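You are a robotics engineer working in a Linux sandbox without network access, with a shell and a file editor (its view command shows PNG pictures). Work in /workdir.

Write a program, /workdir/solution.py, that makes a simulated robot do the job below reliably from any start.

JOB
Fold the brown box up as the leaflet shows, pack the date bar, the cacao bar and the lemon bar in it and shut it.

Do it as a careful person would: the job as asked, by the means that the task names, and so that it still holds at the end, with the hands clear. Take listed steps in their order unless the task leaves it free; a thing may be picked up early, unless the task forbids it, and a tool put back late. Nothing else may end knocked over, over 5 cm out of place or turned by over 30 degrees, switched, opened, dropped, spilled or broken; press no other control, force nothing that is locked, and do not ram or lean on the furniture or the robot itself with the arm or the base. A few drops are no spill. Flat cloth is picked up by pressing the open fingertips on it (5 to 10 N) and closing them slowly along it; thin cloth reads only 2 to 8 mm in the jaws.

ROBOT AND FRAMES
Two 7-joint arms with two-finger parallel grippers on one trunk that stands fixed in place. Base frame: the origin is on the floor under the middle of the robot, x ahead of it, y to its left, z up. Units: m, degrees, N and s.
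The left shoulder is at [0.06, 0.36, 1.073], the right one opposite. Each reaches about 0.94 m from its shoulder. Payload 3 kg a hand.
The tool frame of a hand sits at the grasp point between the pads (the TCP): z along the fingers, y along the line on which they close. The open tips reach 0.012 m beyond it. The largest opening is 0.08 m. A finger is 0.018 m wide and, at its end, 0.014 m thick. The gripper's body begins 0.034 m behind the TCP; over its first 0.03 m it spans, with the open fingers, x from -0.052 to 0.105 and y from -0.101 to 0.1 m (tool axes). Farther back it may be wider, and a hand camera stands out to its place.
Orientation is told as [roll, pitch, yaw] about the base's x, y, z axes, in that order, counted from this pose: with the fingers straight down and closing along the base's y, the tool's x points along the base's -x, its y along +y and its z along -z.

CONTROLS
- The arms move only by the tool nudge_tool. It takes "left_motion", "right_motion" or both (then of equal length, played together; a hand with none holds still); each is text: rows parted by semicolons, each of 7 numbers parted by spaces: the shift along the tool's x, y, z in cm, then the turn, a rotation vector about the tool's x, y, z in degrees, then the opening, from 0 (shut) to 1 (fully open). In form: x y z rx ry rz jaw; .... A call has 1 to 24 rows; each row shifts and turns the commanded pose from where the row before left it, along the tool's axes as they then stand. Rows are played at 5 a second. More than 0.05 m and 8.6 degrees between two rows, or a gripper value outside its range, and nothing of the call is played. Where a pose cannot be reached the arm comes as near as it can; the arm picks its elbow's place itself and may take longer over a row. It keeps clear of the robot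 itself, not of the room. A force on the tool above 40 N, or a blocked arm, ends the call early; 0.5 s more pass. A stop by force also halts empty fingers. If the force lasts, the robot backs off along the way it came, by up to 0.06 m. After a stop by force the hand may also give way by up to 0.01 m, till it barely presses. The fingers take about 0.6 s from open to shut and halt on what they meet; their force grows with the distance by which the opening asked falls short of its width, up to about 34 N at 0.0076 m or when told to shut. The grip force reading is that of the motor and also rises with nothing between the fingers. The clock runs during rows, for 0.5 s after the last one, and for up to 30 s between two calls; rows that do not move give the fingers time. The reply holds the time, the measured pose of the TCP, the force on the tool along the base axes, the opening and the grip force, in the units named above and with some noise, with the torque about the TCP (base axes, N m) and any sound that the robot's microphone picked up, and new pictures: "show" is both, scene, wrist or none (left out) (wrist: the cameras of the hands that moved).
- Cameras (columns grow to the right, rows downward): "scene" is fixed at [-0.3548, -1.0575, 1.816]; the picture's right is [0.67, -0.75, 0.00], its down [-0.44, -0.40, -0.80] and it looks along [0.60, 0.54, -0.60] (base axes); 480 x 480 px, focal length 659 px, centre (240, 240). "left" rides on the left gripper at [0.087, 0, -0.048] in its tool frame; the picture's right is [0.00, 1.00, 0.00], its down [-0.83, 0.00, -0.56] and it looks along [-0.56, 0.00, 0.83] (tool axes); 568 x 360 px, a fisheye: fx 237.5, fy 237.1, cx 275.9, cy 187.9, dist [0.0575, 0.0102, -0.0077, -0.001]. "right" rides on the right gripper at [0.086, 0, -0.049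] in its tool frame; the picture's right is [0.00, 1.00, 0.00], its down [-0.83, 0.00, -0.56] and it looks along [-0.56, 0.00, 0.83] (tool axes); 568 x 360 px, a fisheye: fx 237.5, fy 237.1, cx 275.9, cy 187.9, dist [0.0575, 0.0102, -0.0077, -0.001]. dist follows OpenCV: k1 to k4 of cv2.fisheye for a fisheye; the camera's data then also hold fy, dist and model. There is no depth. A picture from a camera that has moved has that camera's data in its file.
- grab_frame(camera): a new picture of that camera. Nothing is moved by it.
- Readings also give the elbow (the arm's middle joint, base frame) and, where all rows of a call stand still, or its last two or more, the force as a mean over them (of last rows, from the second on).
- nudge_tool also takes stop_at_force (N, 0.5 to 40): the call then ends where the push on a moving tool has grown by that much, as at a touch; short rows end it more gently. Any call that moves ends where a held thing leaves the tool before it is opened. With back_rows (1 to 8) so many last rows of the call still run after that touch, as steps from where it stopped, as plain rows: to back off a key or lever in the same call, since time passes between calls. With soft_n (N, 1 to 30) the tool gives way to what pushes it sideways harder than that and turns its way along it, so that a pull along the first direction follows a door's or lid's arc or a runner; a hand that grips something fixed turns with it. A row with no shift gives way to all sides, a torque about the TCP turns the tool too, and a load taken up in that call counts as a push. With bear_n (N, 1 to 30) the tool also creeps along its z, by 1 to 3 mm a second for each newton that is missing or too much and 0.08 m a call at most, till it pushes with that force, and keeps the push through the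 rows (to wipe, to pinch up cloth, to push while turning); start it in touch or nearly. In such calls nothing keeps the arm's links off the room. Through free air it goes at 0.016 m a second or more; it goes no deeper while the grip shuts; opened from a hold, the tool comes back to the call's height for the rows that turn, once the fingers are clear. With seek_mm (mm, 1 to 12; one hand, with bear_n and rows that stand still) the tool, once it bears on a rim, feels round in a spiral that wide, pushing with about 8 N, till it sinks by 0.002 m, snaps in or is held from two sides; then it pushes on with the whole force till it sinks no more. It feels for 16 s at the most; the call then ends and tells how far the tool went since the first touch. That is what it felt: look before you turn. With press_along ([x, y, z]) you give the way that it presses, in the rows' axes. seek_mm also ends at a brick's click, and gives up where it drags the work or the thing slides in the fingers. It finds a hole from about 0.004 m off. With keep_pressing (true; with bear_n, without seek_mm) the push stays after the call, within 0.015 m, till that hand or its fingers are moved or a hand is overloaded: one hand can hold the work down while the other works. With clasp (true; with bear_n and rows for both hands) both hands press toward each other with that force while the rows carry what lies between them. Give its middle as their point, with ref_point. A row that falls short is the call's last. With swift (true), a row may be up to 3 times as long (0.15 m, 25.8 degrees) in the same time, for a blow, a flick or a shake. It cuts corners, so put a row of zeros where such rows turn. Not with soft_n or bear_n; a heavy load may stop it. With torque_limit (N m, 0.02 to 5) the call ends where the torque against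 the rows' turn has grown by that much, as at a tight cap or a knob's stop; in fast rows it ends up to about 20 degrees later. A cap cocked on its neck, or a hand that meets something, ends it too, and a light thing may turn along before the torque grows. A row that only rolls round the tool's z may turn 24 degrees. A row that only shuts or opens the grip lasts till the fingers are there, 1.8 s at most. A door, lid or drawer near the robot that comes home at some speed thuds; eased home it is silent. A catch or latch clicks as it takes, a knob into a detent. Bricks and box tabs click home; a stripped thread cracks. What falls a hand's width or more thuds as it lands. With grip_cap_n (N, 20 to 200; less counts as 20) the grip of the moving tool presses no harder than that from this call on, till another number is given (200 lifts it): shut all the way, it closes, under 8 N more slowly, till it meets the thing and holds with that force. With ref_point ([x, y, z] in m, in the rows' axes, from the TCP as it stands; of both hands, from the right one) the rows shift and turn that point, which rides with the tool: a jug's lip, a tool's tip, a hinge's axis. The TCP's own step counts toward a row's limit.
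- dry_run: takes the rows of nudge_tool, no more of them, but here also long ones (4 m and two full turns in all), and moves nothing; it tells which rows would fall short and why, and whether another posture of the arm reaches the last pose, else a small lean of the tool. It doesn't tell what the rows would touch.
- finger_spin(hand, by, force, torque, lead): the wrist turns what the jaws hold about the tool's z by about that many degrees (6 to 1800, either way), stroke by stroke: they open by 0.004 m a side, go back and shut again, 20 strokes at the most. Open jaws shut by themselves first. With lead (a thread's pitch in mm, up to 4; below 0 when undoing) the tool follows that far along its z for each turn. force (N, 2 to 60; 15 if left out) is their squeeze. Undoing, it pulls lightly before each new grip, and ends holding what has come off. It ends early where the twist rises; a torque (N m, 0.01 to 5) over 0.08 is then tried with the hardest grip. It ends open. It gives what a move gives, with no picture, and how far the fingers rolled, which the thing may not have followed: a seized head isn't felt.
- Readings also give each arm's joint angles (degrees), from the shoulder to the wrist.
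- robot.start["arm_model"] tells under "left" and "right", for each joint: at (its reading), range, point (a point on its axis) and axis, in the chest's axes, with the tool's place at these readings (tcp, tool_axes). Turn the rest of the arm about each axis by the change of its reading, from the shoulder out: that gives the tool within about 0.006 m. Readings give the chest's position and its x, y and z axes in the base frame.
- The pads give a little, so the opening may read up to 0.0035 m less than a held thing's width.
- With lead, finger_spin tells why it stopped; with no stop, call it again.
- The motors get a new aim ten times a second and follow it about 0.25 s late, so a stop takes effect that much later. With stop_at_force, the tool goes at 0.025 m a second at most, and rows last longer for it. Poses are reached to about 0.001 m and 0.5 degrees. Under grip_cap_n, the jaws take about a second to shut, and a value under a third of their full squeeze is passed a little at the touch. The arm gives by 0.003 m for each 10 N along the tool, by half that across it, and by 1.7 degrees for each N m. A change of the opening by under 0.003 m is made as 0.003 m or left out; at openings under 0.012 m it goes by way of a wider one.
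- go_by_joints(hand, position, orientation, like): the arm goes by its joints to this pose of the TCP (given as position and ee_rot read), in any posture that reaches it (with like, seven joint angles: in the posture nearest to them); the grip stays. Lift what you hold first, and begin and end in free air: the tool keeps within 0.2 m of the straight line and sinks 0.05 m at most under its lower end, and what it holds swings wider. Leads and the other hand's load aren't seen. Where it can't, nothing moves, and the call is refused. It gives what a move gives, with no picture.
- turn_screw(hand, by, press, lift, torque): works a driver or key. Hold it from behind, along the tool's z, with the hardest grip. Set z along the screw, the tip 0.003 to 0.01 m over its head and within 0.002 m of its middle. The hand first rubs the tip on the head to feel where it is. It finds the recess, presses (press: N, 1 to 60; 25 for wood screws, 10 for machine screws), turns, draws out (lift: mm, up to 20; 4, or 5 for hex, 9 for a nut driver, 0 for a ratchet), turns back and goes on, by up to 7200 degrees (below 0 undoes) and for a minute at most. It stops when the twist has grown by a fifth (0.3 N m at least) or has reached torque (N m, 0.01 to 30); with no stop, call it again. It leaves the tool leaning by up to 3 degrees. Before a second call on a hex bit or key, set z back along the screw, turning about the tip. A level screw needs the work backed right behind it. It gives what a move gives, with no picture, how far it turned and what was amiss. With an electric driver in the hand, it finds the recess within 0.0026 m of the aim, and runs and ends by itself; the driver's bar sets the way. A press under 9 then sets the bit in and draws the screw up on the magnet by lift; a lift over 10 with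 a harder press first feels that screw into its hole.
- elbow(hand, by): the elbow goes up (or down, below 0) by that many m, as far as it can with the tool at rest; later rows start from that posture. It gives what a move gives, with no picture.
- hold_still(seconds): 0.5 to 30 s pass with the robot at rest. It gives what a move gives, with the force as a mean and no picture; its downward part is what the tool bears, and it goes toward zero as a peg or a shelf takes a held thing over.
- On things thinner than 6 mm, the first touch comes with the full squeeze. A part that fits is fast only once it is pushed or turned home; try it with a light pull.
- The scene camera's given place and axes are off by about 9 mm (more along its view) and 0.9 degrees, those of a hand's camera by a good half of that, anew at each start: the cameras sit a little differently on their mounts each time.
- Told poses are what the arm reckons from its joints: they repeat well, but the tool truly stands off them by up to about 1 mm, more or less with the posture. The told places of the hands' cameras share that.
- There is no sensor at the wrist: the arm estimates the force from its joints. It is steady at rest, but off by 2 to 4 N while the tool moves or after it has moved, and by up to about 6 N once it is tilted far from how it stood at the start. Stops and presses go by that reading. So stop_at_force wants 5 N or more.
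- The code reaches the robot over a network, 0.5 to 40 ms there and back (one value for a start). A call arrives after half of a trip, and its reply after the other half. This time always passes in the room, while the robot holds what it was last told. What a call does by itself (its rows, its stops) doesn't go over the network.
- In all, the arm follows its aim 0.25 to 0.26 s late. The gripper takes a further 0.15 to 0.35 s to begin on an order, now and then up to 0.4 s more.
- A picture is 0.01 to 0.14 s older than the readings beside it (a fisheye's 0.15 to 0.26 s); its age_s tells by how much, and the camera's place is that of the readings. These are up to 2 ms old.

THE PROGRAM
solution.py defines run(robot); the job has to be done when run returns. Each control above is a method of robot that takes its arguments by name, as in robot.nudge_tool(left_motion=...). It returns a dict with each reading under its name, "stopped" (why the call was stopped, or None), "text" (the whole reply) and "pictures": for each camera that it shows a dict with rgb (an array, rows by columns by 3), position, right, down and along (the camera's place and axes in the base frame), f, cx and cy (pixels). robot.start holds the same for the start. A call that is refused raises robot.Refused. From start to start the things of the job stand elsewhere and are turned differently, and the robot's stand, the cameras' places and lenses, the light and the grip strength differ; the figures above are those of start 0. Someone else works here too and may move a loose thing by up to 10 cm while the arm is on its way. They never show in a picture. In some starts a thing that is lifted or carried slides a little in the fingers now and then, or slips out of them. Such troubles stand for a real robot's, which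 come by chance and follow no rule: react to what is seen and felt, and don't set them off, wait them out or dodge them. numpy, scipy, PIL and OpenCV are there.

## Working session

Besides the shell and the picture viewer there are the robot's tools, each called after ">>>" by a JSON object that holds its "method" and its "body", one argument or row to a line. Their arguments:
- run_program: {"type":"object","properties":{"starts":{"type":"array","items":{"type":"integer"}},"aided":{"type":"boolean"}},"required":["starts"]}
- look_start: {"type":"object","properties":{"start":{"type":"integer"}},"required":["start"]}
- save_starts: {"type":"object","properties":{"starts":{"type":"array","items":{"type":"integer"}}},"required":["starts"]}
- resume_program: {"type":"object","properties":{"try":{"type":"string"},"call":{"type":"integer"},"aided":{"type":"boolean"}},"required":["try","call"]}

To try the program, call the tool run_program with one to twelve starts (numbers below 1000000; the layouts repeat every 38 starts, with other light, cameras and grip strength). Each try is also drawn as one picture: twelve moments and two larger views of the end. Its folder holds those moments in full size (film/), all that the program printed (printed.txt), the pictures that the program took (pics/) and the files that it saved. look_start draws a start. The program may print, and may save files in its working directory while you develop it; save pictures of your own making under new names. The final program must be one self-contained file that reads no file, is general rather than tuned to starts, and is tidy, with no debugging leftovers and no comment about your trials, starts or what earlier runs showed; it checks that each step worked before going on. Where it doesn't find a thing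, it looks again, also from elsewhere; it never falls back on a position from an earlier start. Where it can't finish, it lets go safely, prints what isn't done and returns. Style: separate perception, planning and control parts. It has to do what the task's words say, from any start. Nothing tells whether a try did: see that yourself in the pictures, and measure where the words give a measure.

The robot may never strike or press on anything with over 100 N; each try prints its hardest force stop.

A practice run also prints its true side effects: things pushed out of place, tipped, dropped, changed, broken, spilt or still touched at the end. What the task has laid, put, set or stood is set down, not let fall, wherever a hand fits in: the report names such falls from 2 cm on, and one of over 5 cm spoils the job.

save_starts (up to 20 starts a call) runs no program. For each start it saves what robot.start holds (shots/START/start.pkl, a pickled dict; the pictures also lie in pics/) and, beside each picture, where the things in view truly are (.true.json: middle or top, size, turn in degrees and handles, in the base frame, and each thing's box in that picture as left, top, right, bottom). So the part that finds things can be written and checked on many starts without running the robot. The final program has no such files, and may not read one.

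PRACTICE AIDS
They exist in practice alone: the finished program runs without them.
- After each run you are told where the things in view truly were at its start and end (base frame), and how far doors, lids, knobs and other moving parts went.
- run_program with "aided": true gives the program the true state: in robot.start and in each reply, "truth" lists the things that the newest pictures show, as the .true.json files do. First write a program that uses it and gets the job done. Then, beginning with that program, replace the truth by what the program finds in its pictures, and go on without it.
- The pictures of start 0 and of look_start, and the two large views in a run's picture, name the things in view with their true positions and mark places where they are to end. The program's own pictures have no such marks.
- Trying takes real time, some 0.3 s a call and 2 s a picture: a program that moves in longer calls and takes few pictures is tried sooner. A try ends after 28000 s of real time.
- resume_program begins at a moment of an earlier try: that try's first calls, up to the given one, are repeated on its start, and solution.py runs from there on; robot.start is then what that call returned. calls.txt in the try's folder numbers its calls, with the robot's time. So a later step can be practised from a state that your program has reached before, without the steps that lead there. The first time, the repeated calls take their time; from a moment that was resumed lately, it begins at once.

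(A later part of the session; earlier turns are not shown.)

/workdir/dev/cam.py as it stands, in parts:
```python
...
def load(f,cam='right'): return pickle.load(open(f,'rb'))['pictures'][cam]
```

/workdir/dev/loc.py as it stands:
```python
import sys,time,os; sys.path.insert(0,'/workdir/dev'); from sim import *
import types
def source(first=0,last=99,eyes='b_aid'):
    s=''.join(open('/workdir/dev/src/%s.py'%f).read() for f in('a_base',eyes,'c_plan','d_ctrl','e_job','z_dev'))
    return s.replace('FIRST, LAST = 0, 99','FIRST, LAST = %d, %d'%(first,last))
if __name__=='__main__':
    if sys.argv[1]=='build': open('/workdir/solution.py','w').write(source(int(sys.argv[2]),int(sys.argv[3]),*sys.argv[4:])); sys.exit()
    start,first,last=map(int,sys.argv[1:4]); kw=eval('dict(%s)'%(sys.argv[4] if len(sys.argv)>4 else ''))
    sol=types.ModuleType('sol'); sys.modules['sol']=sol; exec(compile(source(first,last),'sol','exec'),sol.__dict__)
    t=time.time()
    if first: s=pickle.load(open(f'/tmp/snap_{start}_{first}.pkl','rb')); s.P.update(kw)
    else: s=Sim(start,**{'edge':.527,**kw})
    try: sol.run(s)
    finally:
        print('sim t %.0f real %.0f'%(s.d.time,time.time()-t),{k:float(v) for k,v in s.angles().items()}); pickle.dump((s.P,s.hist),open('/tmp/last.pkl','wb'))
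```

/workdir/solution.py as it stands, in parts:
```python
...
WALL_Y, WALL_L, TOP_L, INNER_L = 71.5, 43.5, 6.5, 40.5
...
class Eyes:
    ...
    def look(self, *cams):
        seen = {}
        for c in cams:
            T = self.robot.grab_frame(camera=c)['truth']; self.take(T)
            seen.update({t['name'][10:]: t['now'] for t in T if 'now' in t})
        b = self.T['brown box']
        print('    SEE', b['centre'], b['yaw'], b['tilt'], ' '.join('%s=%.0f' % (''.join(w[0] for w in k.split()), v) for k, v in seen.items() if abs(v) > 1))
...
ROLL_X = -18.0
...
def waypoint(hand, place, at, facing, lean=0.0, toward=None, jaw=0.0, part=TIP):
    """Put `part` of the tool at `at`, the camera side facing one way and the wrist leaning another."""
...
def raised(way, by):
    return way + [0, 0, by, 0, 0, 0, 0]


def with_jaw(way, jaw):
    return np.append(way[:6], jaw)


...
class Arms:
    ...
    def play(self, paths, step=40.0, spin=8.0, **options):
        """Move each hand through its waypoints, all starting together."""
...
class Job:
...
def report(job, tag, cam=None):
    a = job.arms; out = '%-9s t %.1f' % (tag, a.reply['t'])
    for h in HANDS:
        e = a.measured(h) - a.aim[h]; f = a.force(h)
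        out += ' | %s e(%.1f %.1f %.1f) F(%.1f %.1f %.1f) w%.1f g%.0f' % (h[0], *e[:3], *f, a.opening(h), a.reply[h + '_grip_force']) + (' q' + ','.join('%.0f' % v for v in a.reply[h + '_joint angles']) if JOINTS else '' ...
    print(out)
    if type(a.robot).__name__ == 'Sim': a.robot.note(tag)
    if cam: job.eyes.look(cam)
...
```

```bash
cd /workdir; sed -n '/^down/,/s10_back/p' runs/021_start1/printed.txt | cut -c1-170; python3 - <<'E'
import json
for t in json.load(open('/workdir/shots/1/pics/000_scene.true.json'))['things']:
    if 'bar' in t['name']: print(t)
E
```

```text
down      t 164.9 | l e(-0.0 -1.6 3.2) F(0.5 0.6 3.9) w31.5 g2 | r e(0.5 1.3 1.7) F(0.3 -0.9 1.2) w29.5 g0
    SEE [0.63, -0.192, 0.741] 165.0 0 iw=50 fw=89 wt=97 lfe=90 rfe=90 ls=90 rs=90 lbe=92 rbe=93
pinched   t 166.6 | l e(0.7 0.3 -0.4) F(-0.9 0.8 -1.3) w8.9 g44 | r e(0.6 1.3 1.6) F(0.5 -0.8 1.0) w29.5 g0
    SEE [0.631, -0.189, 0.742] 165.0 0 fw=90 iw=108 wt=72 lfe=90 rfe=90 ls=88 rs=88 lbe=92 rbe=92
open      t 168.8 | l e(-0.6 0.3 -0.5) F(0.0 1.0 -0.2) w29.8 g0 | r e(0.7 1.2 1.6) F(0.5 -0.9 1.1) w29.5 g0
    SEE [0.632, -0.188, 0.742] 165.0 0 wt=70 iw=108 fw=90 lfe=90 rfe=90 ls=88 rs=88 lbe=92 rbe=92
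seat      t 171.1 | l e(0.5 0.1 0.4) F(0.3 0.5 1.8) w0.0 g34 | r e(0.6 1.3 1.7) F(1.0 -1.5 1.2) w29.5 g0
    SEE [0.632, -0.188, 0.742] 165.0 0 wt=70 iw=108 fw=90 rfe=90 lfe=90 rs=88 ls=88 rbe=92 lbe=92
seat      t 171.8 | l e(0.6 -0.1 3.1) F(-1.0 1.5 5.7) w0.0 g34 | r e(0.4 1.3 1.7) F(1.0 -1.5 1.3) w29.5 g0
    SEE [0.632, -0.188, 0.742] 165.0 0 wt=70 iw=108 fw=90 rfe=90 lfe=90 rs=88 ls=88 rbe=92 lbe=92
seat      t 172.6 | l e(0.9 -0.5 6.1) F(-2.0 3.0 10.6) w0.0 g34 | r e(0.3 1.4 1.8) F(1.0 -1.6 1.2) w29.5 g0
    SEE [0.632, -0.188, 0.741] 165.0 0 wt=70 iw=108 fw=90 rfe=90 lfe=90 rs=88 ls=88 rbe=92 lbe=92
seat      t 173.3 | l e(0.9 -0.6 9.0) F(-3.6 3.8 15.7) w0.0 g34 | r e(0.2 1.4 1.9) F(1.0 -1.5 1.2) w29.5 g0
    SEE [0.632, -0.188, 0.741] 165.0 0 wt=70 iw=108 fw=90 rfe=90 lfe=90 rs=88 ls=88 rbe=92 lbe=92
seat      t 174.1 | l e(1.2 -0.7 12.0) F(-4.7 5.5 20.4) w0.0 g34 | r e(0.1 1.4 2.0) F(1.0 -1.5 1.2) w29.5 g0
    SEE [0.632, -0.188, 0.741] 165.0 0 wt=70 iw=108 fw=90 rfe=90 lfe=90 rs=88 ls=88 rbe=92 lbe=92
seat      t 174.8 | l e(1.8 -1.0 14.6) F(-6.5 5.9 23.5) w0.0 g34 | r e(0.1 1.4 1.9) F(0.9 -1.5 1.3) w29.5 g0
    SEE [0.633, -0.189, 0.741] 165.0 0 wt=70 iw=107 fw=90 rfe=90 lfe=90 rs=88 ls=88 rbe=92 lbe=92
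    SEE [0.632, -0.188, 0.742] 165.0 0 wt=70 iw=108 fw=90 rfe=90 lfe=90 rs=88 ls=88 rbe=92 lbe=92
== s7_turn
gripped   t 181.9 | l e(0.0 -0.1 -0.1) F(-0.2 1.0 -1.2) w0.0 g33 | r e(0.3 0.7 -0.2) F(-0.2 -1.0 0.7) w2.7 g44
carried   t 184.7 | l e(0.0 -0.2 -0.1) F(-0.6 0.9 -0.9) w0.0 g34 | r e(0.3 1.1 0.1) F(-0.2 0.0 0.1) w2.5 g44
    SEE [0.708, -0.199, 0.742] 90.0 0 ls=89 wt=70 lbe=92 lfe=90 iw=107 fw=90 rfe=90 rbe=92 rs=88
== s8_flap
entered   t 195.8 | l e(0.6 0.2 -0.2) F(-2.3 0.6 -0.9) w0.0 g34 | r e(0.1 -0.0 6.3) F(-5.4 -0.4 18.2) w0.0 g34
lifted    t 197.5 | l e(-0.3 0.4 -1.1) F(-3.6 4.3 -5.5) w0.0 g34 | r e(0.9 -0.1 6.3) F(-3.5 0.2 17.6) w0.0 g34
over      t 199.6 | l e(-2.0 -1.4 5.2) F(-11.1 3.3 7.6) w0.0 g34 | r e(3.0 -0.7 6.2) F(2.9 -3.7 13.2) w0.0 g34
    SEE [0.712, -0.207, 0.742] 87.0 0 lf=172 lbe=92 rbe=92 ls=73 rs=73 lfe=86 iw=57
    SEE [0.712, -0.207, 0.742] 87.0 0 lf=89 lbe=92 rbe=92 ls=73 rs=73 lfe=86 iw=57
== s9_wings
entered   t 208.3 | l e(-0.4 -0.2 -0.3) F(0.8 3.0 -0.3) w0.0 g34 | r e(0.2 -0.1 9.0) F(-7.7 1.2 24.8) w0.0 g34
lifted    t 210.0 | l e(-0.1 1.3 -0.5) F(-1.5 6.6 -3.9) w0.0 g34 | r e(1.2 -1.4 9.1) F(-4.7 -2.8 22.2) w0.0 g34
over      t 212.2 | l e(1.7 3.6 7.5) F(-3.4 18.1 16.2) w0.0 g34 | r e(1.9 -2.3 9.1) F(-2.2 -4.1 20.7) w0.0 g34
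    SEE [0.711, -0.207, 0.742] 88.0 0 rlw=172 l=-1 llw=2 lf=89 lbe=92 rbe=92 ls=73 rs=73 lfe=86 iw=57
    SEE [0.711, -0.207, 0.742] 88.0 0 llw=2 rlw=89 lbe=92 lf=89 rbe=92 ls=73 rs=73 lfe=86 iw=57
entered   t 219.3 | l e(0.5 -0.9 9.3) F(-3.6 4.4 16.2) w0.0 g33 | r e(-0.7 -1.0 0.2) F(0.3 -2.1 1.6) w0.0 g34
lifted    t 221.0 | l e(2.6 0.8 9.5) F(-1.2 5.2 16.5) w0.0 g34 | r e(-0.4 -2.8 0.4) F(-0.7 -6.6 -1.8) w0.0 g34
over      t 223.1 | l e(2.6 0.7 9.7) F(-1.2 4.7 15.6) w0.0 g34 | r e(-0.2 -7.3 6.2) F(-5.5 -15.2 16.1) w0.0 g34
    SEE [0.712, -0.206, 0.742] 87.0 0 llw=172 rlw=89 l=-2 lf=89 bw=1 rbe=93 lbe=92 rs=73 ls=73 rfe=86 iw=56
    SEE [0.712, -0.206, 0.742] 87.0 0 rlw=89 llw=89 rbe=93 lf=89 lbe=92 rs=74 ls=73 rfe=86 iw=56
== s10_back
{'name': 'date bar', 'centre': [0.613, 0.154, 0.749], 'size': [0.034, 0.095, 0.019], 'yaw': 143.0, 'tilt': 0, 'foot_top_z': [0.74, 0.759], 'box': [184, 366, 209, 399]}
{'name': 'cacao bar', 'centre': [0.695, 0.129, 0.749], 'size': [0.034, 0.095, 0.019], 'yaw': 174.0, 'tilt': 0, 'foot_top_z': [0.74, 0.759], 'box': [155, 321, 198, 374]}
{'name': 'lemon bar', 'centre': [0.808, 0.141, 0.749], 'size': [0.034, 0.095, 0.019], 'yaw': -93.0, 'tilt': 0, 'foot_top_z': [0.74, 0.759], 'box': [94, 311, 146, 348]}
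```

```bash
cd /workdir; sed -n 100,116p runs/021_start1/calls.txt; cat > dev/x1.py <<'E'
def run(robot):
    job = Job(robot); arms = job.arms; eyes = job.eyes
    eyes.look("left"); goal = eyes.box
    a = waypoint("left", goal, (ROLL_X, -WALL_Y + TOP_L / 2, 7), 0)
    for w in (22, 15, 12, 9, 8, 7, 6, 5):
        arms.play({"left": [with_jaw(a, w)] * 6}); report(job, "w%d" % w, "left")
    for w in (13, 30):
        arms.play({"left": [with_jaw(a, w)] * 4}); report(job, "w%d" % w, "left")
    arms.play({"left": [raised(with_jaw(a, 30), 55)]}, 20); report(job, "open", "left")
    seat = waypoint("left", goal, (0, -WALL_Y + 4, 48), 0)
    arms.play({"left": [raised(seat, 14)] * 4 + [raised(seat, 3)]}, 20)
    for z in (-3, -6, -9, -12, -15):
        arms.play({"left": [raised(seat, z)]}, 20); report(job, "seat", "left")
    arms.play({"left": [raised(seat, 5), raised(seat, 100)]}, 20); report(job, "end", "left")
E
python3 dev/loc.py build 6 6; cat dev/x1.py >> solution.py
```

```text
100 156.3 s nudge_tool
101 156.3 s grab_frame
102 157.2 s nudge_tool
103 157.3 s grab_frame
104 159.8 s nudge_tool
105 159.8 s grab_frame
106 162.8 s nudge_tool
107 164.9 s nudge_tool
108 164.9 s grab_frame
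109 166.6 s nudge_tool
110 166.7 s grab_frame
111 168.8 s nudge_tool
112 168.8 s grab_frame
113 170.3 s nudge_tool
114 171.1 s nudge_tool
115 171.1 s grab_frame
116 171.8 s nudge_tool
```

```bash
cd /workdir; sed -i 's/    eyes.look("left"); goal = eyes.box/    eyes.look("left"); goal = eyes.box; arms.aim["left"][:3] -= [0, -1.6, 3.2]/' dev/x1.py; python3 dev/loc.py build 6 6; cat dev/x1.py >> solution.py
```

```text
(no output)
```

>>> {"method": "resume_program", "body": {
  "try": "021_start1",
  "call": 108,
  "aided": true
}}

```text
start 1: the program crashed; ended at 173 s after 8 calls; force stops 0; side effects: bar box front is still touched; bar box inner is still touched; picture: runs/022_start1/film.png
truly, at the start (base frame, m): brown box middle [0.642, -0.163, 0.741], turned 176.0 degrees; date bar middle [0.613, 0.154, 0.749], turned 143.0 degrees; brown box inside top [0.642, -0.164, 0.743], turned 176.0 degrees; cacao bar middle [0.695, 0.129, 0.749], turned 174.0 degrees; lemon bar middle [0.808, 0.141, 0.749], turned -93.0 degrees; brown box right side middle [0.539, -0.156, 0.741], turned to 0.0 degrees (shut 90.0, open 0.0); pothos cutting middle [0.669, 0.285, 0.824], turned -20.0 degrees; brown box right front ear middle [0.546, -0.061, 0.741], turned to -0.0 degrees (shut 90.0, open 0.0); brown box right back ear middle [0.533, -0.248, 0.741], turned to 0.0 degrees (shut 90.0, open 0.0); pothos cutting middle [0.723, 0.285, 0.824], turned 20.0 degrees; brown box front wall middle [0.648, -0.07, 0.741], turned to -0.0 degrees (shut 90.0, open 0.0); brown box back wall middle [0.636, -0.256, 0.741], turned to -0.0 degrees (shut 90.0, open 0.0); brown box wall top middle [0.65, -0.045, 0.741], turned to -0.0 degrees (shut 90.0, open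 0.0); glass tube middle [0.669, 0.375, 0.813], turned -90.0 degrees; brown box inner wall middle [0.652, -0.02, 0.741], turned to 0.0 degrees (shut 90.0, open 0.0); brown box right lid wing middle [0.537, -0.34, 0.741], turned to 0.0 degrees (shut 90.0, open 0.0)
truly, at the end (base frame, m): brown box middle [0.633, -0.192, 0.742], turned 166.0 degrees; date bar middle [0.613, 0.154, 0.749], turned 143.0 degrees; brown box inside top [0.633, -0.194, 0.743], turned 166.0 degrees; cacao bar middle [0.695, 0.129, 0.749], turned 174.0 degrees; lemon bar middle [0.808, 0.141, 0.749], turned -93.0 degrees; brown box front wall middle [0.651, -0.123, 0.763], turned to 89.8 degrees (shut 90.0, open 0.0); brown box inner wall middle [0.65, -0.129, 0.765], turned to 106.5 degrees (shut 90.0, open 0.0); brown box wall top middle [0.65, -0.126, 0.786], turned to 73.8 degrees (shut 90.0, open 0.0); brown box right front ear middle [0.597, -0.112, 0.764], turned to 89.6 degrees (shut 90.0, open 0.0); brown box left side middle [0.713, -0.213, 0.763], turned to 88.3 degrees (shut 90.0, open 0.0); brown box right side middle [0.554, -0.172, 0.763], turned to 88.3 degrees (shut 90.0, open 0.0); brown box left back ear middle [0.672, -0.272, 0.764], turned to 91.6 degrees (shut 90.0, open 0.0); brown box right back ear middle [0.561, -0.243, 0.764], turned to 92.3 degrees (shut 90.0, open 0.0); brown box back wall middle [0.61, -0.282, 0.742], turned to -0.0 degrees (shut 90.0, open 0.0); brown box lid flap middle [0.567, -0.448, 0.742], turned to 0.0 degrees (shut 90.0, open 0.0); brown box lid middle [0.588, -0.368, 0.742], turned to 0.0 degrees (shut 90.0, open 0.0)
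truly, parts that move: brown box right side turns from 90 (shut) to 0 (open) degrees: 0 at the start, 0 to 90 on the way, 88.3 at the end; brown box right front ear turns from 90 (shut) to 0 (open) degrees: -0 at the start, -0 to 117.3 on the way, 89.6 at the end; brown box right back ear turns from 90 (shut) to 0 (open) degrees: 0 at the start, 0 to 92.9 on the way, 92.3 at the end; brown box front wall turns from 90 (shut) to 0 (open) degrees: -0 at the start, -0 to 92.5 on the way, 89.8 at the end; brown box back wall turns from 90 (shut) to 0 (open) degrees: -0 at the start, -0 to 0.3 on the way, -0 at the end; brown box wall top turns from 90 (shut) to 0 (open) degrees: -0 at the start, -0 to 97.2 on the way, 73.8 at the end; brown box inner wall turns from 90 (shut) to 0 (open) degrees: 0 at the start, 0 to 106.5 on the way, 106.5 at the end; brown box right lid wing turns from 90 (shut) to 0 (open) degrees: 0 at the start, 0 to 0.2 on the way, 0.2 at the end
    SEE [0.63, -0.192, 0.741] 165.0 0 iw=50 fw=89 wt=97 lfe=90 rfe=90 ls=90 rs=90 lbe=92 rbe=93
w22       t 166.7 | l e(0.3 -0.5 1.3) F(-1.8 0.5 2.4) w23.9 g10 | r e(0.1 0.1 0.0) F(0.2 -1.4 0.9) w29.5 g0
    SEE [0.635, -0.186, 0.741] 166.0 0 iw=62 fw=88 wt=96 lfe=90 rfe=90 ls=90 rs=90 lbe=92 rbe=92
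w15       t 168.6 | l e(0.6 0.5 1.7) F(-0.9 1.1 3.4) w18.2 g19 | r e(0.0 0.0 0.0) F(0.1 -1.3 1.0) w29.5 g0
    SEE [0.635, -0.188, 0.741] 165.0 0 iw=88 fw=90 wt=78 lfe=91 rfe=90 ls=88 rs=88 lbe=92 rbe=92
w12       t 170.6 | l e(1.1 0.2 2.0) F(-0.4 0.6 4.8) w13.5 g9 | r e(0.0 0.0 0.0) F(0.1 -1.3 1.0) w29.5 g0
    SEE [0.634, -0.19, 0.741] 165.0 0 iw=102 fw=90 wt=71 lfe=90 rfe=90 ls=88 rs=88 lbe=92 rbe=92
  > stopped in row 4 (left hand): the held thing left the tool; the commanded pose is now the measured one
Traceback (most recent call last):
  File "solution.py", line 561, in run
    arms.play({"left": [with_jaw(a, w)] * 6}); report(job, "w%d" % w, "left")
    ~~~~~~~~~^^^^^^^^^^^^^^^^^^^^^^^^^^^^^^^^
  File "solution.py", line 283, in play
    debug_reply(self)
    ~~~~~~~~~~~^^^^^^
  File "solution.py", line 536, in debug_reply
    if arms.reply['stopped']: raise Trouble('stopped')
                              ^^^^^^^^^^^^^^^^^^^^^^^^
<run_path>.Trouble: stopped
```

```bash
cd /workdir; cut -c1-110 runs/022_start1/printed.txt
```

```text
    SEE [0.63, -0.192, 0.741] 165.0 0 iw=50 fw=89 wt=97 lfe=90 rfe=90 ls=90 rs=90 lbe=92 rbe=93
w22       t 166.7 | l e(0.3 -0.5 1.3) F(-1.8 0.5 2.4) w23.9 g10 | r e(0.1 0.1 0.0) F(0.2 -1.4 0.9) w29.5 g0
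    SEE [0.635, -0.186, 0.741] 166.0 0 iw=62 fw=88 wt=96 lfe=90 rfe=90 ls=90 rs=90 lbe=92 rbe=92
w15       t 168.6 | l e(0.6 0.5 1.7) F(-0.9 1.1 3.4) w18.2 g19 | r e(0.0 0.0 0.0) F(0.1 -1.3 1.0) w29.5 g0
    SEE [0.635, -0.188, 0.741] 165.0 0 iw=88 fw=90 wt=78 lfe=91 rfe=90 ls=88 rs=88 lbe=92 rbe=92
w12       t 170.6 | l e(1.1 0.2 2.0) F(-0.4 0.6 4.8) w13.5 g9 | r e(0.0 0.0 0.0) F(0.1 -1.3 1.0) w29.5 g0
    SEE [0.634, -0.19, 0.741] 165.0 0 iw=102 fw=90 wt=71 lfe=90 rfe=90 ls=88 rs=88 lbe=92 rbe=92
  > stopped in row 4 (left hand): the held thing left the tool; the commanded pose is now the measured one
Traceback (most recent call last):
  File "solution.py", line 561, in run
    arms.play({"left": [with_jaw(a, w)] * 6}); report(job, "w%d" % w, "left")
    ~~~~~~~~~^^^^^^^^^^^^^^^^^^^^^^^^^^^^^^^^
  File "solution.py", line 283, in play
    debug_reply(self)
    ~~~~~~~~~~~^^^^^^
  File "solution.py", line 536, in debug_reply
    if arms.reply['stopped']: raise Trouble('stopped')
                              ^^^^^^^^^^^^^^^^^^^^^^^^
<run_path>.Trouble: stopped
```

```bash
cd /workdir; sed -i "s/if arms.reply\['stopped'\]: raise/if arms.reply['stopped'] and 'held thing' not in arms.reply['text']: raise/" dev/src/z_dev.py; sed -i 's/(22, 15, 12, 9, 8, 7, 6, 5)/(22, 15, 12, 9, 9)/' dev/x1.py; python3 dev/loc.py build 6 6; cat dev/x1.py >> solution.py
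```

```text
(no output)
```

>>> {"method": "resume_program", "body": {
  "try": "021_start1",
  "call": 108,
  "aided": true
}}

```text
start 1: the program ran to its end; ended at 186 s after 30 calls; force stops 0; side effects: none; picture: runs/023_start1/film.png
truly, at the start (base frame, m): brown box middle [0.642, -0.163, 0.741], turned 176.0 degrees; date bar middle [0.613, 0.154, 0.749], turned 143.0 degrees; brown box inside top [0.642, -0.164, 0.743], turned 176.0 degrees; cacao bar middle [0.695, 0.129, 0.749], turned 174.0 degrees; lemon bar middle [0.808, 0.141, 0.749], turned -93.0 degrees; brown box right side middle [0.539, -0.156, 0.741], turned to 0.0 degrees (shut 90.0, open 0.0); pothos cutting middle [0.669, 0.285, 0.824], turned -20.0 degrees; brown box right front ear middle [0.546, -0.061, 0.741], turned to -0.0 degrees (shut 90.0, open 0.0); brown box right back ear middle [0.533, -0.248, 0.741], turned to 0.0 degrees (shut 90.0, open 0.0); pothos cutting middle [0.723, 0.285, 0.824], turned 20.0 degrees; brown box front wall middle [0.648, -0.07, 0.741], turned to -0.0 degrees (shut 90.0, open 0.0); brown box back wall middle [0.636, -0.256, 0.741], turned to -0.0 degrees (shut 90.0, open 0.0); brown box wall top middle [0.65, -0.045, 0.741], turned to -0.0 degrees (shut 90.0, open 0.0); glass tube middle [0.669, 0.375, 0.813], turned -90.0 degrees; brown box inner wall middle [0.652, -0.02, 0.741], turned to 0.0 degrees (shut 90.0, open 0.0); brown box right lid wing middle [0.537, -0.34, 0.741], turned to 0.0 degrees (shut 90.0, open 0.0)
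truly, at the end (base frame, m): brown box middle [0.633, -0.192, 0.742], turned 165.0 degrees; date bar middle [0.613, 0.154, 0.749], turned 143.0 degrees; brown box inside top [0.632, -0.193, 0.743], turned 165.0 degrees; cacao bar middle [0.695, 0.129, 0.749], turned 174.0 degrees; lemon bar middle [0.808, 0.141, 0.749], turned -93.0 degrees; brown box wall top middle [0.65, -0.125, 0.785], turned to 86.0 degrees (shut 90.0, open 0.0); brown box inner wall middle [0.649, -0.129, 0.764], turned to 93.0 degrees (shut 90.0, open 0.0); brown box front wall middle [0.651, -0.122, 0.763], turned to 89.3 degrees (shut 90.0, open 0.0); brown box right side middle [0.553, -0.171, 0.763], turned to 88.9 degrees (shut 90.0, open 0.0); brown box left side middle [0.712, -0.213, 0.763], turned to 88.9 degrees (shut 90.0, open 0.0); brown box right back ear middle [0.56, -0.242, 0.763], turned to 92.3 degrees (shut 90.0, open 0.0); brown box left back ear middle [0.671, -0.272, 0.763], turned to 91.6 degrees (shut 90.0, open 0.0); brown box lid flap middle [0.564, -0.447, 0.742], turned to 0.0 degrees (shut 90.0, open 0.0); brown box back wall middle [0.609, -0.282, 0.742], turned to -0.1 degrees (shut 90.0, open 0.0); brown box lid middle [0.586, -0.367, 0.742], turned to 0.0 degrees (shut 90.0, open 0.0); brown box right lid wing middle [0.495, -0.345, 0.742], turned to 0.2 degrees (shut 90.0, open 0.0)
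truly, parts that move: brown box right side turns from 90 (shut) to 0 (open) degrees: 0 at the start, 0 to 90 on the way, 88.9 at the end; brown box right front ear turns from 90 (shut) to 0 (open) degrees: -0 at the start, -0 to 90.9 on the way, 89.5 at the end; brown box right back ear turns from 90 (shut) to 0 (open) degrees: 0 at the start, 0 to 92.6 on the way, 92.3 at the end; brown box front wall turns from 90 (shut) to 0 (open) degrees: -0 at the start, -0 to 90.6 on the way, 89.3 at the end; brown box back wall turns from 90 (shut) to 0 (open) degrees: -0 at the start, -0.1 to 0.3 on the way, -0.1 at the end; brown box wall top turns from 90 (shut) to 0 (open) degrees: -0 at the start, -0 to 97.1 on the way, 86 at the end; brown box inner wall turns from 90 (shut) to 0 (open) degrees: 0 at the start, 0 to 106 on the way, 93 at the end; brown box right lid wing turns from 90 (shut) to 0 (open) degrees: 0 at the start, 0 to 0.2 on the way, 0.2 at the end
l e(1.0 0.1 2.0) F(-0.8 0.9 4.6) w13.5 g10 | r e(0.0 0.0 0.0) F(0.1 -1.3 0.9) w29.5 g0
    SEE [0.634, -0.19, 0.741] 165.0 0 iw=102 fw=90 wt=71 rfe=90 ls=88 rs=88 lbe=92 rbe=92
  > stopped in row 5 (left hand): the held thing left the tool; the commanded pose is now the measured one
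w9        t 172.2 | l e(0.0 0.0 0.0) F(0.4 1.5 2.5) w8.9 g44 | r e(0.0 0.0 0.0) F(0.2 -1.3 0.9) w29.5 g0
    SEE [0.633, -0.192, 0.742] 166.0 0 fw=90 iw=106 wt=74 rfe=90 ls=88 rs=88 lbe=92 rbe=92
w9        t 174.1 | l e(-0.5 -0.6 1.9) F(-0.3 -1.1 2.9) w8.9 g44 | r e(0.0 0.0 -0.1) F(0.1 -1.4 0.8) w29.5 g0
    SEE [0.632, -0.193, 0.742] 165.0 0 fw=90 iw=106 wt=74 rfe=90 ls=88 rs=88 lbe=92 rbe=92
w13       t 176.1 | l e(-0.9 -0.2 1.9) F(-0.8 0.8 0.4) w12.9 g0 | r e(0.1 0.0 -0.1) F(0.0 -1.3 0.9) w29.5 g0
    SEE [0.632, -0.192, 0.742] 165.0 0 fw=90 iw=104 wt=75 rfe=90 ls=88 rs=88 lbe=92 rbe=92
w30       t 177.8 | l e(-0.9 -0.3 1.9) F(-0.9 0.9 0.6) w30.0 g0 | r e(0.1 0.0 -0.1) F(0.1 -1.3 0.9) w29.5 g0
    SEE [0.632, -0.192, 0.742] 165.0 0 fw=90 iw=104 wt=75 rfe=90 ls=88 rs=88 lbe=92 rbe=92
open      t 179.0 | l e(0.0 -0.5 -0.6) F(-0.6 0.7 -0.5) w30.0 g0 | r e(0.2 -0.1 -0.2) F(-0.6 -1.1 0.3) w29.5 g0
    SEE [0.632, -0.192, 0.742] 165.0 0 wt=75 iw=104 fw=90 rfe=90 ls=88 rs=88 lbe=92 rbe=92
seat      t 181.2 | l e(0.0 -0.7 2.3) F(-1.6 1.2 3.6) w0.0 g34 | r e(0.0 0.0 0.0) F(-1.3 -1.6 0.7) w29.5 g0
    SEE [0.632, -0.192, 0.742] 165.0 0 wt=80 iw=99 fw=89 rfe=90 rs=88 ls=88 rbe=92 lbe=92
  > heard: click, click
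seat      t 182.0 | l e(0.3 -1.0 5.0) F(-3.1 2.9 8.2) w0.0 g34 | r e(-0.1 0.0 0.1) F(-1.2 -1.6 0.7) w29.5 g0
    SEE [0.633, -0.192, 0.741] 165.0 0 wt=81 iw=98 fw=89 rfe=90 rs=89 ls=89 rbe=92 lbe=92
seat      t 182.7 | l e(0.2 -1.3 7.9) F(-4.6 3.1 13.0) w0.0 g34 | r e(-0.2 0.1 0.2) F(-1.2 -1.6 0.7) w29.5 g0
    SEE [0.633, -0.192, 0.741] 165.0 0 wt=81 iw=98 fw=90 rfe=90 rs=89 ls=89 rbe=92 lbe=92
seat      t 183.5 | l e(0.1 -1.8 10.6) F(-5.9 3.5 16.4) w0.0 g34 | r e(-0.3 0.1 0.2) F(-1.2 -1.7 0.7) w29.5 g0
    SEE [0.633, -0.192, 0.741] 165.0 0 wt=82 iw=97 fw=91 rfe=91 rs=89 ls=89 rbe=92 lbe=92
seat      t 184.2 | l e(0.1 -2.0 13.2) F(-6.6 4.2 21.1) w0.0 g34 | r e(-0.4 0.1 0.3) F(-1.3 -1.6 0.7) w29.5 g0
    SEE [0.633, -0.192, 0.741] 165.0 0 wt=85 iw=94 fw=91 rfe=91 rs=89 ls=89 rbe=92 lbe=92
end       t 186.0 | l e(-0.4 -0.4 0.2) F(0.1 1.4 0.3) w0.0 g34 | r e(0.1 -0.1 -0.1) F(-1.6 -1.6 0.8) w29.5 g0
    SEE [0.633, -0.192, 0.742] 165.0 0 wt=86 iw=93 fw=89 rs=89 ls=89 rbe=92 lbe=92
```

```bash
cd /workdir; sed -i 's/(22, 15, 12, 9, 9)/(22, 15, 11, 15, 10.4, 15, 9.8)/; s/(-3, -6, -9, -12, -15)/(-8, -15, -19)/; s/for w in (13, 30)/for w in (30,)/' dev/x1.py; python3 dev/loc.py build 6 6; cat dev/x1.py >> solution.py
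```

```text
(no output)
```

>>> {"method": "resume_program", "body": {
  "try": "021_start1",
  "call": 108,
  "aided": true
}}

```text
start 1: the program ran to its end; ended at 186 s after 28 calls; force stops 0; side effects: none; picture: runs/024_start1/film.png
truly, at the start (base frame, m): brown box middle [0.642, -0.163, 0.741], turned 176.0 degrees; date bar middle [0.613, 0.154, 0.749], turned 143.0 degrees; brown box inside top [0.642, -0.164, 0.743], turned 176.0 degrees; cacao bar middle [0.695, 0.129, 0.749], turned 174.0 degrees; lemon bar middle [0.808, 0.141, 0.749], turned -93.0 degrees; brown box right side middle [0.539, -0.156, 0.741], turned to 0.0 degrees (shut 90.0, open 0.0); pothos cutting middle [0.669, 0.285, 0.824], turned -20.0 degrees; brown box right front ear middle [0.546, -0.061, 0.741], turned to -0.0 degrees (shut 90.0, open 0.0); brown box right back ear middle [0.533, -0.248, 0.741], turned to 0.0 degrees (shut 90.0, open 0.0); pothos cutting middle [0.723, 0.285, 0.824], turned 20.0 degrees; brown box front wall middle [0.648, -0.07, 0.741], turned to -0.0 degrees (shut 90.0, open 0.0); brown box back wall middle [0.636, -0.256, 0.741], turned to -0.0 degrees (shut 90.0, open 0.0); brown box wall top middle [0.65, -0.045, 0.741], turned to -0.0 degrees (shut 90.0, open 0.0); glass tube middle [0.669, 0.375, 0.813], turned -90.0 degrees; brown box inner wall middle [0.652, -0.02, 0.741], turned to 0.0 degrees (shut 90.0, open 0.0); brown box right lid wing middle [0.537, -0.34, 0.741], turned to 0.0 degrees (shut 90.0, open 0.0)
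truly, at the end (base frame, m): brown box middle [0.633, -0.192, 0.742], turned 165.0 degrees; date bar middle [0.613, 0.154, 0.749], turned 143.0 degrees; brown box inside top [0.633, -0.193, 0.743], turned 165.0 degrees; cacao bar middle [0.695, 0.129, 0.749], turned 174.0 degrees; lemon bar middle [0.808, 0.141, 0.749], turned -93.0 degrees; brown box wall top middle [0.65, -0.126, 0.786], turned to 70.2 degrees (shut 90.0, open 0.0); brown box inner wall middle [0.649, -0.129, 0.766], turned to 107.6 degrees (shut 90.0, open 0.0); brown box front wall middle [0.651, -0.122, 0.763], turned to 89.6 degrees (shut 90.0, open 0.0); brown box right side middle [0.554, -0.171, 0.763], turned to 88.1 degrees (shut 90.0, open 0.0); brown box left side middle [0.713, -0.213, 0.763], turned to 88.1 degrees (shut 90.0, open 0.0); brown box right back ear middle [0.56, -0.242, 0.764], turned to 92.4 degrees (shut 90.0, open 0.0); brown box left back ear middle [0.672, -0.272, 0.764], turned to 91.6 degrees (shut 90.0, open 0.0); brown box lid flap middle [0.566, -0.448, 0.742], turned to 0.0 degrees (shut 90.0, open 0.0); brown box back wall middle [0.61, -0.282, 0.742], turned to -0.0 degrees (shut 90.0, open 0.0); brown box lid middle [0.587, -0.367, 0.742], turned to 0.0 degrees (shut 90.0, open 0.0); brown box right lid wing middle [0.496, -0.346, 0.742], turned to 0.2 degrees (shut 90.0, open 0.0)
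truly, parts that move: brown box right side turns from 90 (shut) to 0 (open) degrees: 0 at the start, 0 to 90 on the way, 88.1 at the end; brown box right front ear turns from 90 (shut) to 0 (open) degrees: -0 at the start, -0 to 90 on the way, 89.7 at the end; brown box right back ear turns from 90 (shut) to 0 (open) degrees: 0 at the start, 0 to 92.6 on the way, 92.4 at the end; brown box front wall turns from 90 (shut) to 0 (open) degrees: -0 at the start, -0 to 89.8 on the way, 89.6 at the end; brown box back wall turns from 90 (shut) to 0 (open) degrees: -0 at the start, -0 to 1 on the way, -0 at the end; brown box wall top turns from 90 (shut) to 0 (open) degrees: -0 at the start, -0 to 97.1 on the way, 70.2 at the end; brown box inner wall turns from 90 (shut) to 0 (open) degrees: 0 at the start, 0 to 108 on the way, 107.6 at the end; brown box right lid wing turns from 90 (shut) to 0 (open) degrees: 0 at the start, 0 to 0.2 on the way, 0.2 at the end
=90 lbe=92 rbe=92
w15       t 168.6 | l e(0.5 -0.2 1.4) F(-0.9 0.8 1.7) w16.5 g12 | r e(0.0 0.0 0.0) F(0.0 0.0 1.5) w29.5 g0
    SEE [0.634, -0.189, 0.743] 165.0 1 iw=93 fw=89 wt=77 rfe=90 ls=88 rs=88 lbe=92 rbe=92
  > stopped in row 2 (left hand): the held thing left the tool; the commanded pose is now the measured one
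w11       t 169.6 | l e(0.0 0.0 0.0) F(1.0 0.3 0.4) w10.4 g5 | r e(0.1 0.0 -0.1) F(0.0 0.1 1.4) w29.5 g0
    SEE [0.633, -0.192, 0.742] 165.0 0 fw=90 iw=108 wt=70 rfe=90 ls=88 rs=88 lbe=92 rbe=92
w15       t 171.3 | l e(0.3 -0.1 0.3) F(0.9 0.3 0.6) w14.4 g0 | r e(0.1 0.0 -0.1) F(0.0 0.1 1.5) w29.5 g0
    SEE [0.633, -0.192, 0.742] 165.0 0 fw=90 iw=108 wt=70 rfe=90 ls=88 rs=88 lbe=92 rbe=92
w10       t 173.5 | l e(0.4 -0.1 0.3) F(0.9 0.3 0.5) w10.8 g1 | r e(0.1 0.0 -0.1) F(0.0 0.1 1.6) w29.5 g0
    SEE [0.633, -0.192, 0.741] 165.0 0 fw=90 iw=107 wt=71 rfe=90 ls=88 rs=88 lbe=92 rbe=92
w15       t 175.4 | l e(0.4 -0.1 0.3) F(0.8 0.3 0.5) w14.8 g0 | r e(0.1 0.0 -0.1) F(-0.1 0.0 1.6) w29.5 g0
    SEE [0.633, -0.192, 0.742] 165.0 0 fw=90 iw=108 wt=70 rfe=90 ls=88 rs=88 lbe=92 rbe=92
w9        t 177.4 | l e(0.4 -0.1 0.4) F(0.8 0.4 0.8) w10.4 g4 | r e(0.1 0.0 -0.1) F(-0.1 0.1 1.5) w29.5 g0
    SEE [0.633, -0.192, 0.742] 165.0 0 fw=90 iw=108 wt=70 rfe=90 ls=88 rs=88 lbe=92 rbe=92
w30       t 179.1 | l e(0.4 0.0 0.3) F(0.8 0.3 0.7) w30.4 g0 | r e(0.1 0.0 -0.1) F(-0.1 0.1 1.5) w29.5 g0
    SEE [0.633, -0.192, 0.742] 165.0 0 fw=90 iw=108 wt=70 rfe=90 ls=88 rs=88 lbe=92 rbe=92
open      t 180.4 | l e(-0.3 -0.2 -0.3) F(0.1 1.2 -0.8) w30.4 g0 | r e(0.1 0.0 -0.1) F(0.5 0.1 1.0) w29.5 g0
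    SEE [0.633, -0.192, 0.742] 165.0 0 wt=70 iw=108 fw=90 rfe=90 ls=88 rs=88 lbe=92 rbe=92
seat      t 182.7 | l e(1.1 -1.1 7.9) F(-3.2 3.3 12.1) w0.0 g30 | r e(-0.2 0.1 0.2) F(0.7 -1.8 0.9) w29.5 g0
    SEE [0.634, -0.192, 0.741] 165.0 0 wt=70 iw=108 fw=90 rfe=90 rs=88 ls=88 rbe=92 lbe=92
seat      t 183.4 | l e(1.4 -1.4 14.7) F(-4.5 5.3 23.7) w0.0 g30 | r e(-0.4 0.1 0.3) F(0.7 -1.9 0.9) w29.5 g0
    SEE [0.634, -0.193, 0.741] 165.0 0 wt=70 iw=108 fw=90 rfe=90 rs=88 ls=88 rbe=92 lbe=92
seat      t 184.2 | l e(1.4 -1.5 18.6) F(-7.4 7.9 30.7) w0.0 g30 | r e(-0.7 0.1 0.5) F(0.7 -1.8 0.9) w29.5 g0
    SEE [0.634, -0.193, 0.741] 165.0 0 wt=70 iw=107 fw=90 rfe=90 rs=88 ls=88 rbe=92 lbe=92
end       t 186.3 | l e(0.3 0.3 0.2) F(-1.5 0.7 -0.4) w0.0 g31 | r e(-0.1 0.2 0.0) F(-0.6 -1.5 1.2) w29.5 g0
    SEE [0.633, -0.192, 0.742] 165.0 0 wt=70 iw=108 fw=90 rs=88 ls=88 rbe=92 lbe=92
```

```bash
cd /workdir; head -12 runs/024_start1/printed.txt | cut -c1-130
```

```text
    SEE [0.63, -0.192, 0.741] 165.0 0 iw=50 fw=89 wt=97 ls=90 rs=90 lbe=92 rbe=93
w22       t 166.7 | l e(0.2 -0.1 0.9) F(-0.4 -0.2 1.0) w23.8 g10 | r e(0.2 0.1 -0.1) F(0.1 0.1 1.4) w29.5 g0
    SEE [0.635, -0.185, 0.742] 165.0 1 iw=64 fw=88 wt=95 rfe=90 ls=90 rs=90 lbe=92 rbe=92
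w15       t 168.6 | l e(0.5 -0.2 1.4) F(-0.9 0.8 1.7) w16.5 g12 | r e(0.0 0.0 0.0) F(0.0 0.0 1.5) w29.5 g0
    SEE [0.634, -0.189, 0.743] 165.0 1 iw=93 fw=89 wt=77 rfe=90 ls=88 rs=88 lbe=92 rbe=92
  > stopped in row 2 (left hand): the held thing left the tool; the commanded pose is now the measured one
w11       t 169.6 | l e(0.0 0.0 0.0) F(1.0 0.3 0.4) w10.4 g5 | r e(0.1 0.0 -0.1) F(0.0 0.1 1.4) w29.5 g0
    SEE [0.633, -0.192, 0.742] 165.0 0 fw=90 iw=108 wt=70 rfe=90 ls=88 rs=88 lbe=92 rbe=92
w15       t 171.3 | l e(0.3 -0.1 0.3) F(0.9 0.3 0.6) w14.4 g0 | r e(0.1 0.0 -0.1) F(0.0 0.1 1.5) w29.5 g0
    SEE [0.633, -0.192, 0.742] 165.0 0 fw=90 iw=108 wt=70 rfe=90 ls=88 rs=88 lbe=92 rbe=92
w10       t 173.5 | l e(0.4 -0.1 0.3) F(0.9 0.3 0.5) w10.8 g1 | r e(0.1 0.0 -0.1) F(0.0 0.1 1.6) w29.5 g0
    SEE [0.633, -0.192, 0.741] 165.0 0 fw=90 iw=107 wt=71 rfe=90 ls=88 rs=88 lbe=92 rbe=92
```

```bash
cd /workdir; cat > dev/x1.py <<'E'
def run(robot):
    job = Job(robot); arms = job.arms; eyes = job.eyes
    eyes.look("left"); goal = eyes.box; arms.aim["left"][:3] -= [0, -1.6, 3.2]
    a = waypoint("left", goal, (ROLL_X, -WALL_Y + TOP_L / 2, 8), 0)
    arms.play({"left": [with_jaw(a, 22)] * 3 + [a] * 5}, grip_cap_n=20); report(job, "shut", "left")
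    arms.play({"left": [a] * 3}); report(job, "shut", "left")
    for z in (-3, -6, -9, -12, -15):
        arms.play({"left": [raised(a, z)] * 2}, 20); report(job, "seat", "left")
    arms.play({"left": [a] + [with_jaw(a, 30)] * 4}); report(job, "opened", "left")
    arms.play({"left": [raised(with_jaw(a, 30), 55)]}, 20); report(job, "open", "left")
E
python3 dev/loc.py build 6 6; cat dev/x1.py >> solution.py
```

```text
(no output)
```

>>> {"method": "resume_program", "body": {
  "try": "021_start1",
  "call": 108,
  "aided": true
}}

```text
start 1: the program ran to its end; ended at 177 s after 19 calls; force stops 0; side effects: none; picture: runs/025_start1/film.png
truly, at the start (base frame, m): brown box middle [0.642, -0.163, 0.741], turned 176.0 degrees; date bar middle [0.613, 0.154, 0.749], turned 143.0 degrees; brown box inside top [0.642, -0.164, 0.743], turned 176.0 degrees; cacao bar middle [0.695, 0.129, 0.749], turned 174.0 degrees; lemon bar middle [0.808, 0.141, 0.749], turned -93.0 degrees; brown box right side middle [0.539, -0.156, 0.741], turned to 0.0 degrees (shut 90.0, open 0.0); pothos cutting middle [0.669, 0.285, 0.824], turned -20.0 degrees; brown box right front ear middle [0.546, -0.061, 0.741], turned to -0.0 degrees (shut 90.0, open 0.0); brown box right back ear middle [0.533, -0.248, 0.741], turned to 0.0 degrees (shut 90.0, open 0.0); pothos cutting middle [0.723, 0.285, 0.824], turned 20.0 degrees; brown box front wall middle [0.648, -0.07, 0.741], turned to -0.0 degrees (shut 90.0, open 0.0); brown box back wall middle [0.636, -0.256, 0.741], turned to -0.0 degrees (shut 90.0, open 0.0); brown box wall top middle [0.65, -0.045, 0.741], turned to -0.0 degrees (shut 90.0, open 0.0); glass tube middle [0.669, 0.375, 0.813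], turned -90.0 degrees; brown box inner wall middle [0.652, -0.02, 0.741], turned to 0.0 degrees (shut 90.0, open 0.0); brown box right lid wing middle [0.537, -0.34, 0.741], turned to 0.0 degrees (shut 90.0, open 0.0)
truly, at the end (base frame, m): brown box middle [0.633, -0.191, 0.742], turned 166.0 degrees; date bar middle [0.613, 0.154, 0.749], turned 143.0 degrees; brown box inside top [0.632, -0.192, 0.743], turned 166.0 degrees; cacao bar middle [0.695, 0.129, 0.749], turned 174.0 degrees; lemon bar middle [0.808, 0.141, 0.749], turned -93.0 degrees; brown box wall top middle [0.65, -0.124, 0.785], turned to 75.8 degrees (shut 90.0, open 0.0); brown box inner wall middle [0.649, -0.128, 0.765], turned to 103.0 degrees (shut 90.0, open 0.0); brown box front wall middle [0.651, -0.121, 0.763], turned to 89.5 degrees (shut 90.0, open 0.0); brown box right front ear middle [0.596, -0.111, 0.764], turned to 89.7 degrees (shut 90.0, open 0.0); brown box left side middle [0.712, -0.211, 0.763], turned to 88.3 degrees (shut 90.0, open 0.0); brown box right side middle [0.553, -0.17, 0.763], turned to 88.3 degrees (shut 90.0, open 0.0); brown box left back ear middle [0.672, -0.27, 0.764], turned to 91.7 degrees (shut 90.0, open 0.0); brown box right back ear middle [0.56, -0.241, 0.764], turned to 92.5 degrees (shut 90.0, open 0.0); brown box back wall middle [0.609, -0.281, 0.742], turned to -0.0 degrees (shut 90.0, open 0.0); brown box lid flap middle [0.567, -0.447, 0.742], turned to 0.0 degrees (shut 90.0, open 0.0); brown box lid middle [0.588, -0.366, 0.742], turned to 0.1 degrees (shut 90.0, open 0.0)
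truly, parts that move: brown box right side turns from 90 (shut) to 0 (open) degrees: 0 at the start, 0 to 90 on the way, 88.3 at the end; brown box right front ear turns from 90 (shut) to 0 (open) degrees: -0 at the start, -0 to 89.9 on the way, 89.7 at the end; brown box right back ear turns from 90 (shut) to 0 (open) degrees: 0 at the start, 0 to 92.6 on the way, 92.5 at the end; brown box front wall turns from 90 (shut) to 0 (open) degrees: -0 at the start, -0 to 89.9 on the way, 89.5 at the end; brown box back wall turns from 90 (shut) to 0 (open) degrees: -0 at the start, -0.2 to -0 on the way, -0 at the end; brown box wall top turns from 90 (shut) to 0 (open) degrees: -0 at the start, -0 to 97.1 on the way, 75.8 at the end; brown box inner wall turns from 90 (shut) to 0 (open) degrees: 0 at the start, 0 to 108.5 on the way, 103 at the end; brown box right lid wing turns from 90 (shut) to 0 (open) degrees: 0 at the start, 0 to 0.2 on the way, 0.2 at the end
    SEE [0.63, -0.192, 0.741] 165.0 0 iw=50 fw=89 wt=97 ls=90 rs=90 lbe=92 rbe=93
shut      t 167.9 | l e(0.1 0.1 0.4) F(0.2 0.4 -0.8) w9.1 g22 | r e(0.0 0.0 0.0) F(-1.3 -0.5 0.9) w29.5 g0
    SEE [0.633, -0.192, 0.743] 166.0 0 fw=90 iw=108 wt=72 rfe=90 ls=88 rs=88 lbe=92 rbe=92
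shut      t 169.0 | l e(0.2 0.1 0.2) F(-0.2 1.3 -0.4) w9.1 g22 | r e(0.1 0.0 -0.1) F(-1.3 -0.5 0.8) w29.5 g0
    SEE [0.633, -0.192, 0.743] 166.0 0 fw=90 iw=108 wt=72 rfe=90 ls=88 rs=88 lbe=92 rbe=92
seat      t 170.0 | l e(0.3 -0.2 1.8) F(-0.9 1.3 2.6) w9.1 g21 | r e(0.0 0.0 0.0) F(-1.2 -0.5 0.8) w29.5 g0
    SEE [0.633, -0.193, 0.742] 166.0 0 fw=90 iw=108 wt=72 rfe=90 ls=88 rs=88 lbe=92 rbe=92
seat      t 170.9 | l e(0.7 -0.6 4.7) F(-0.6 2.7 8.1) w9.1 g22 | r e(-0.1 0.0 0.1) F(-1.4 -0.6 0.8) w29.5 g0
    SEE [0.634, -0.193, 0.742] 166.0 0 fw=90 iw=108 wt=72 rfe=90 ls=88 rs=88 lbe=92 rbe=92
seat      t 171.9 | l e(0.9 -0.5 7.7) F(-2.4 3.4 12.1) w9.1 g22 | r e(-0.2 0.1 0.2) F(-1.4 -0.5 0.8) w29.5 g0
    SEE [0.634, -0.193, 0.742] 166.0 0 fw=90 iw=108 wt=72 rfe=90 ls=88 rs=88 lbe=92 rbe=92
seat      t 172.8 | l e(1.2 -0.8 10.6) F(-4.4 5.3 18.5) w9.1 g22 | r e(-0.4 0.1 0.3) F(-1.3 -0.6 0.8) w29.5 g0
    SEE [0.634, -0.193, 0.742] 166.0 0 fw=90 iw=107 wt=73 rfe=90 ls=88 rs=88 lbe=92 rbe=92
seat      t 173.8 | l e(1.5 -1.2 13.3) F(-4.6 6.6 23.1) w9.1 g21 | r e(-0.5 0.2 0.4) F(-1.4 -0.6 0.9) w29.5 g0
    SEE [0.634, -0.194, 0.742] 166.0 0 fw=90 iw=105 wt=75 rfe=90 ls=88 rs=88 lbe=92 rbe=92
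opened    t 175.8 | l e(0.2 -0.1 0.3) F(-0.4 0.6 -0.6) w30.2 g0 | r e(0.1 0.0 -0.1) F(-1.6 -0.9 1.3) w29.5 g0
    SEE [0.633, -0.191, 0.742] 166.0 0 iw=103 fw=90 wt=76 rfe=90 ls=88 rs=88 lbe=92 rbe=92
open      t 176.9 | l e(0.2 0.2 -0.5) F(-0.4 -0.2 -0.2) w30.2 g0 | r e(0.2 0.0 -0.1) F(-2.1 -0.2 1.2) w29.5 g0
    SEE [0.633, -0.191, 0.742] 166.0 0 wt=76 iw=103 fw=90 rfe=90 ls=88 rs=88 lbe=92 rbe=92
```

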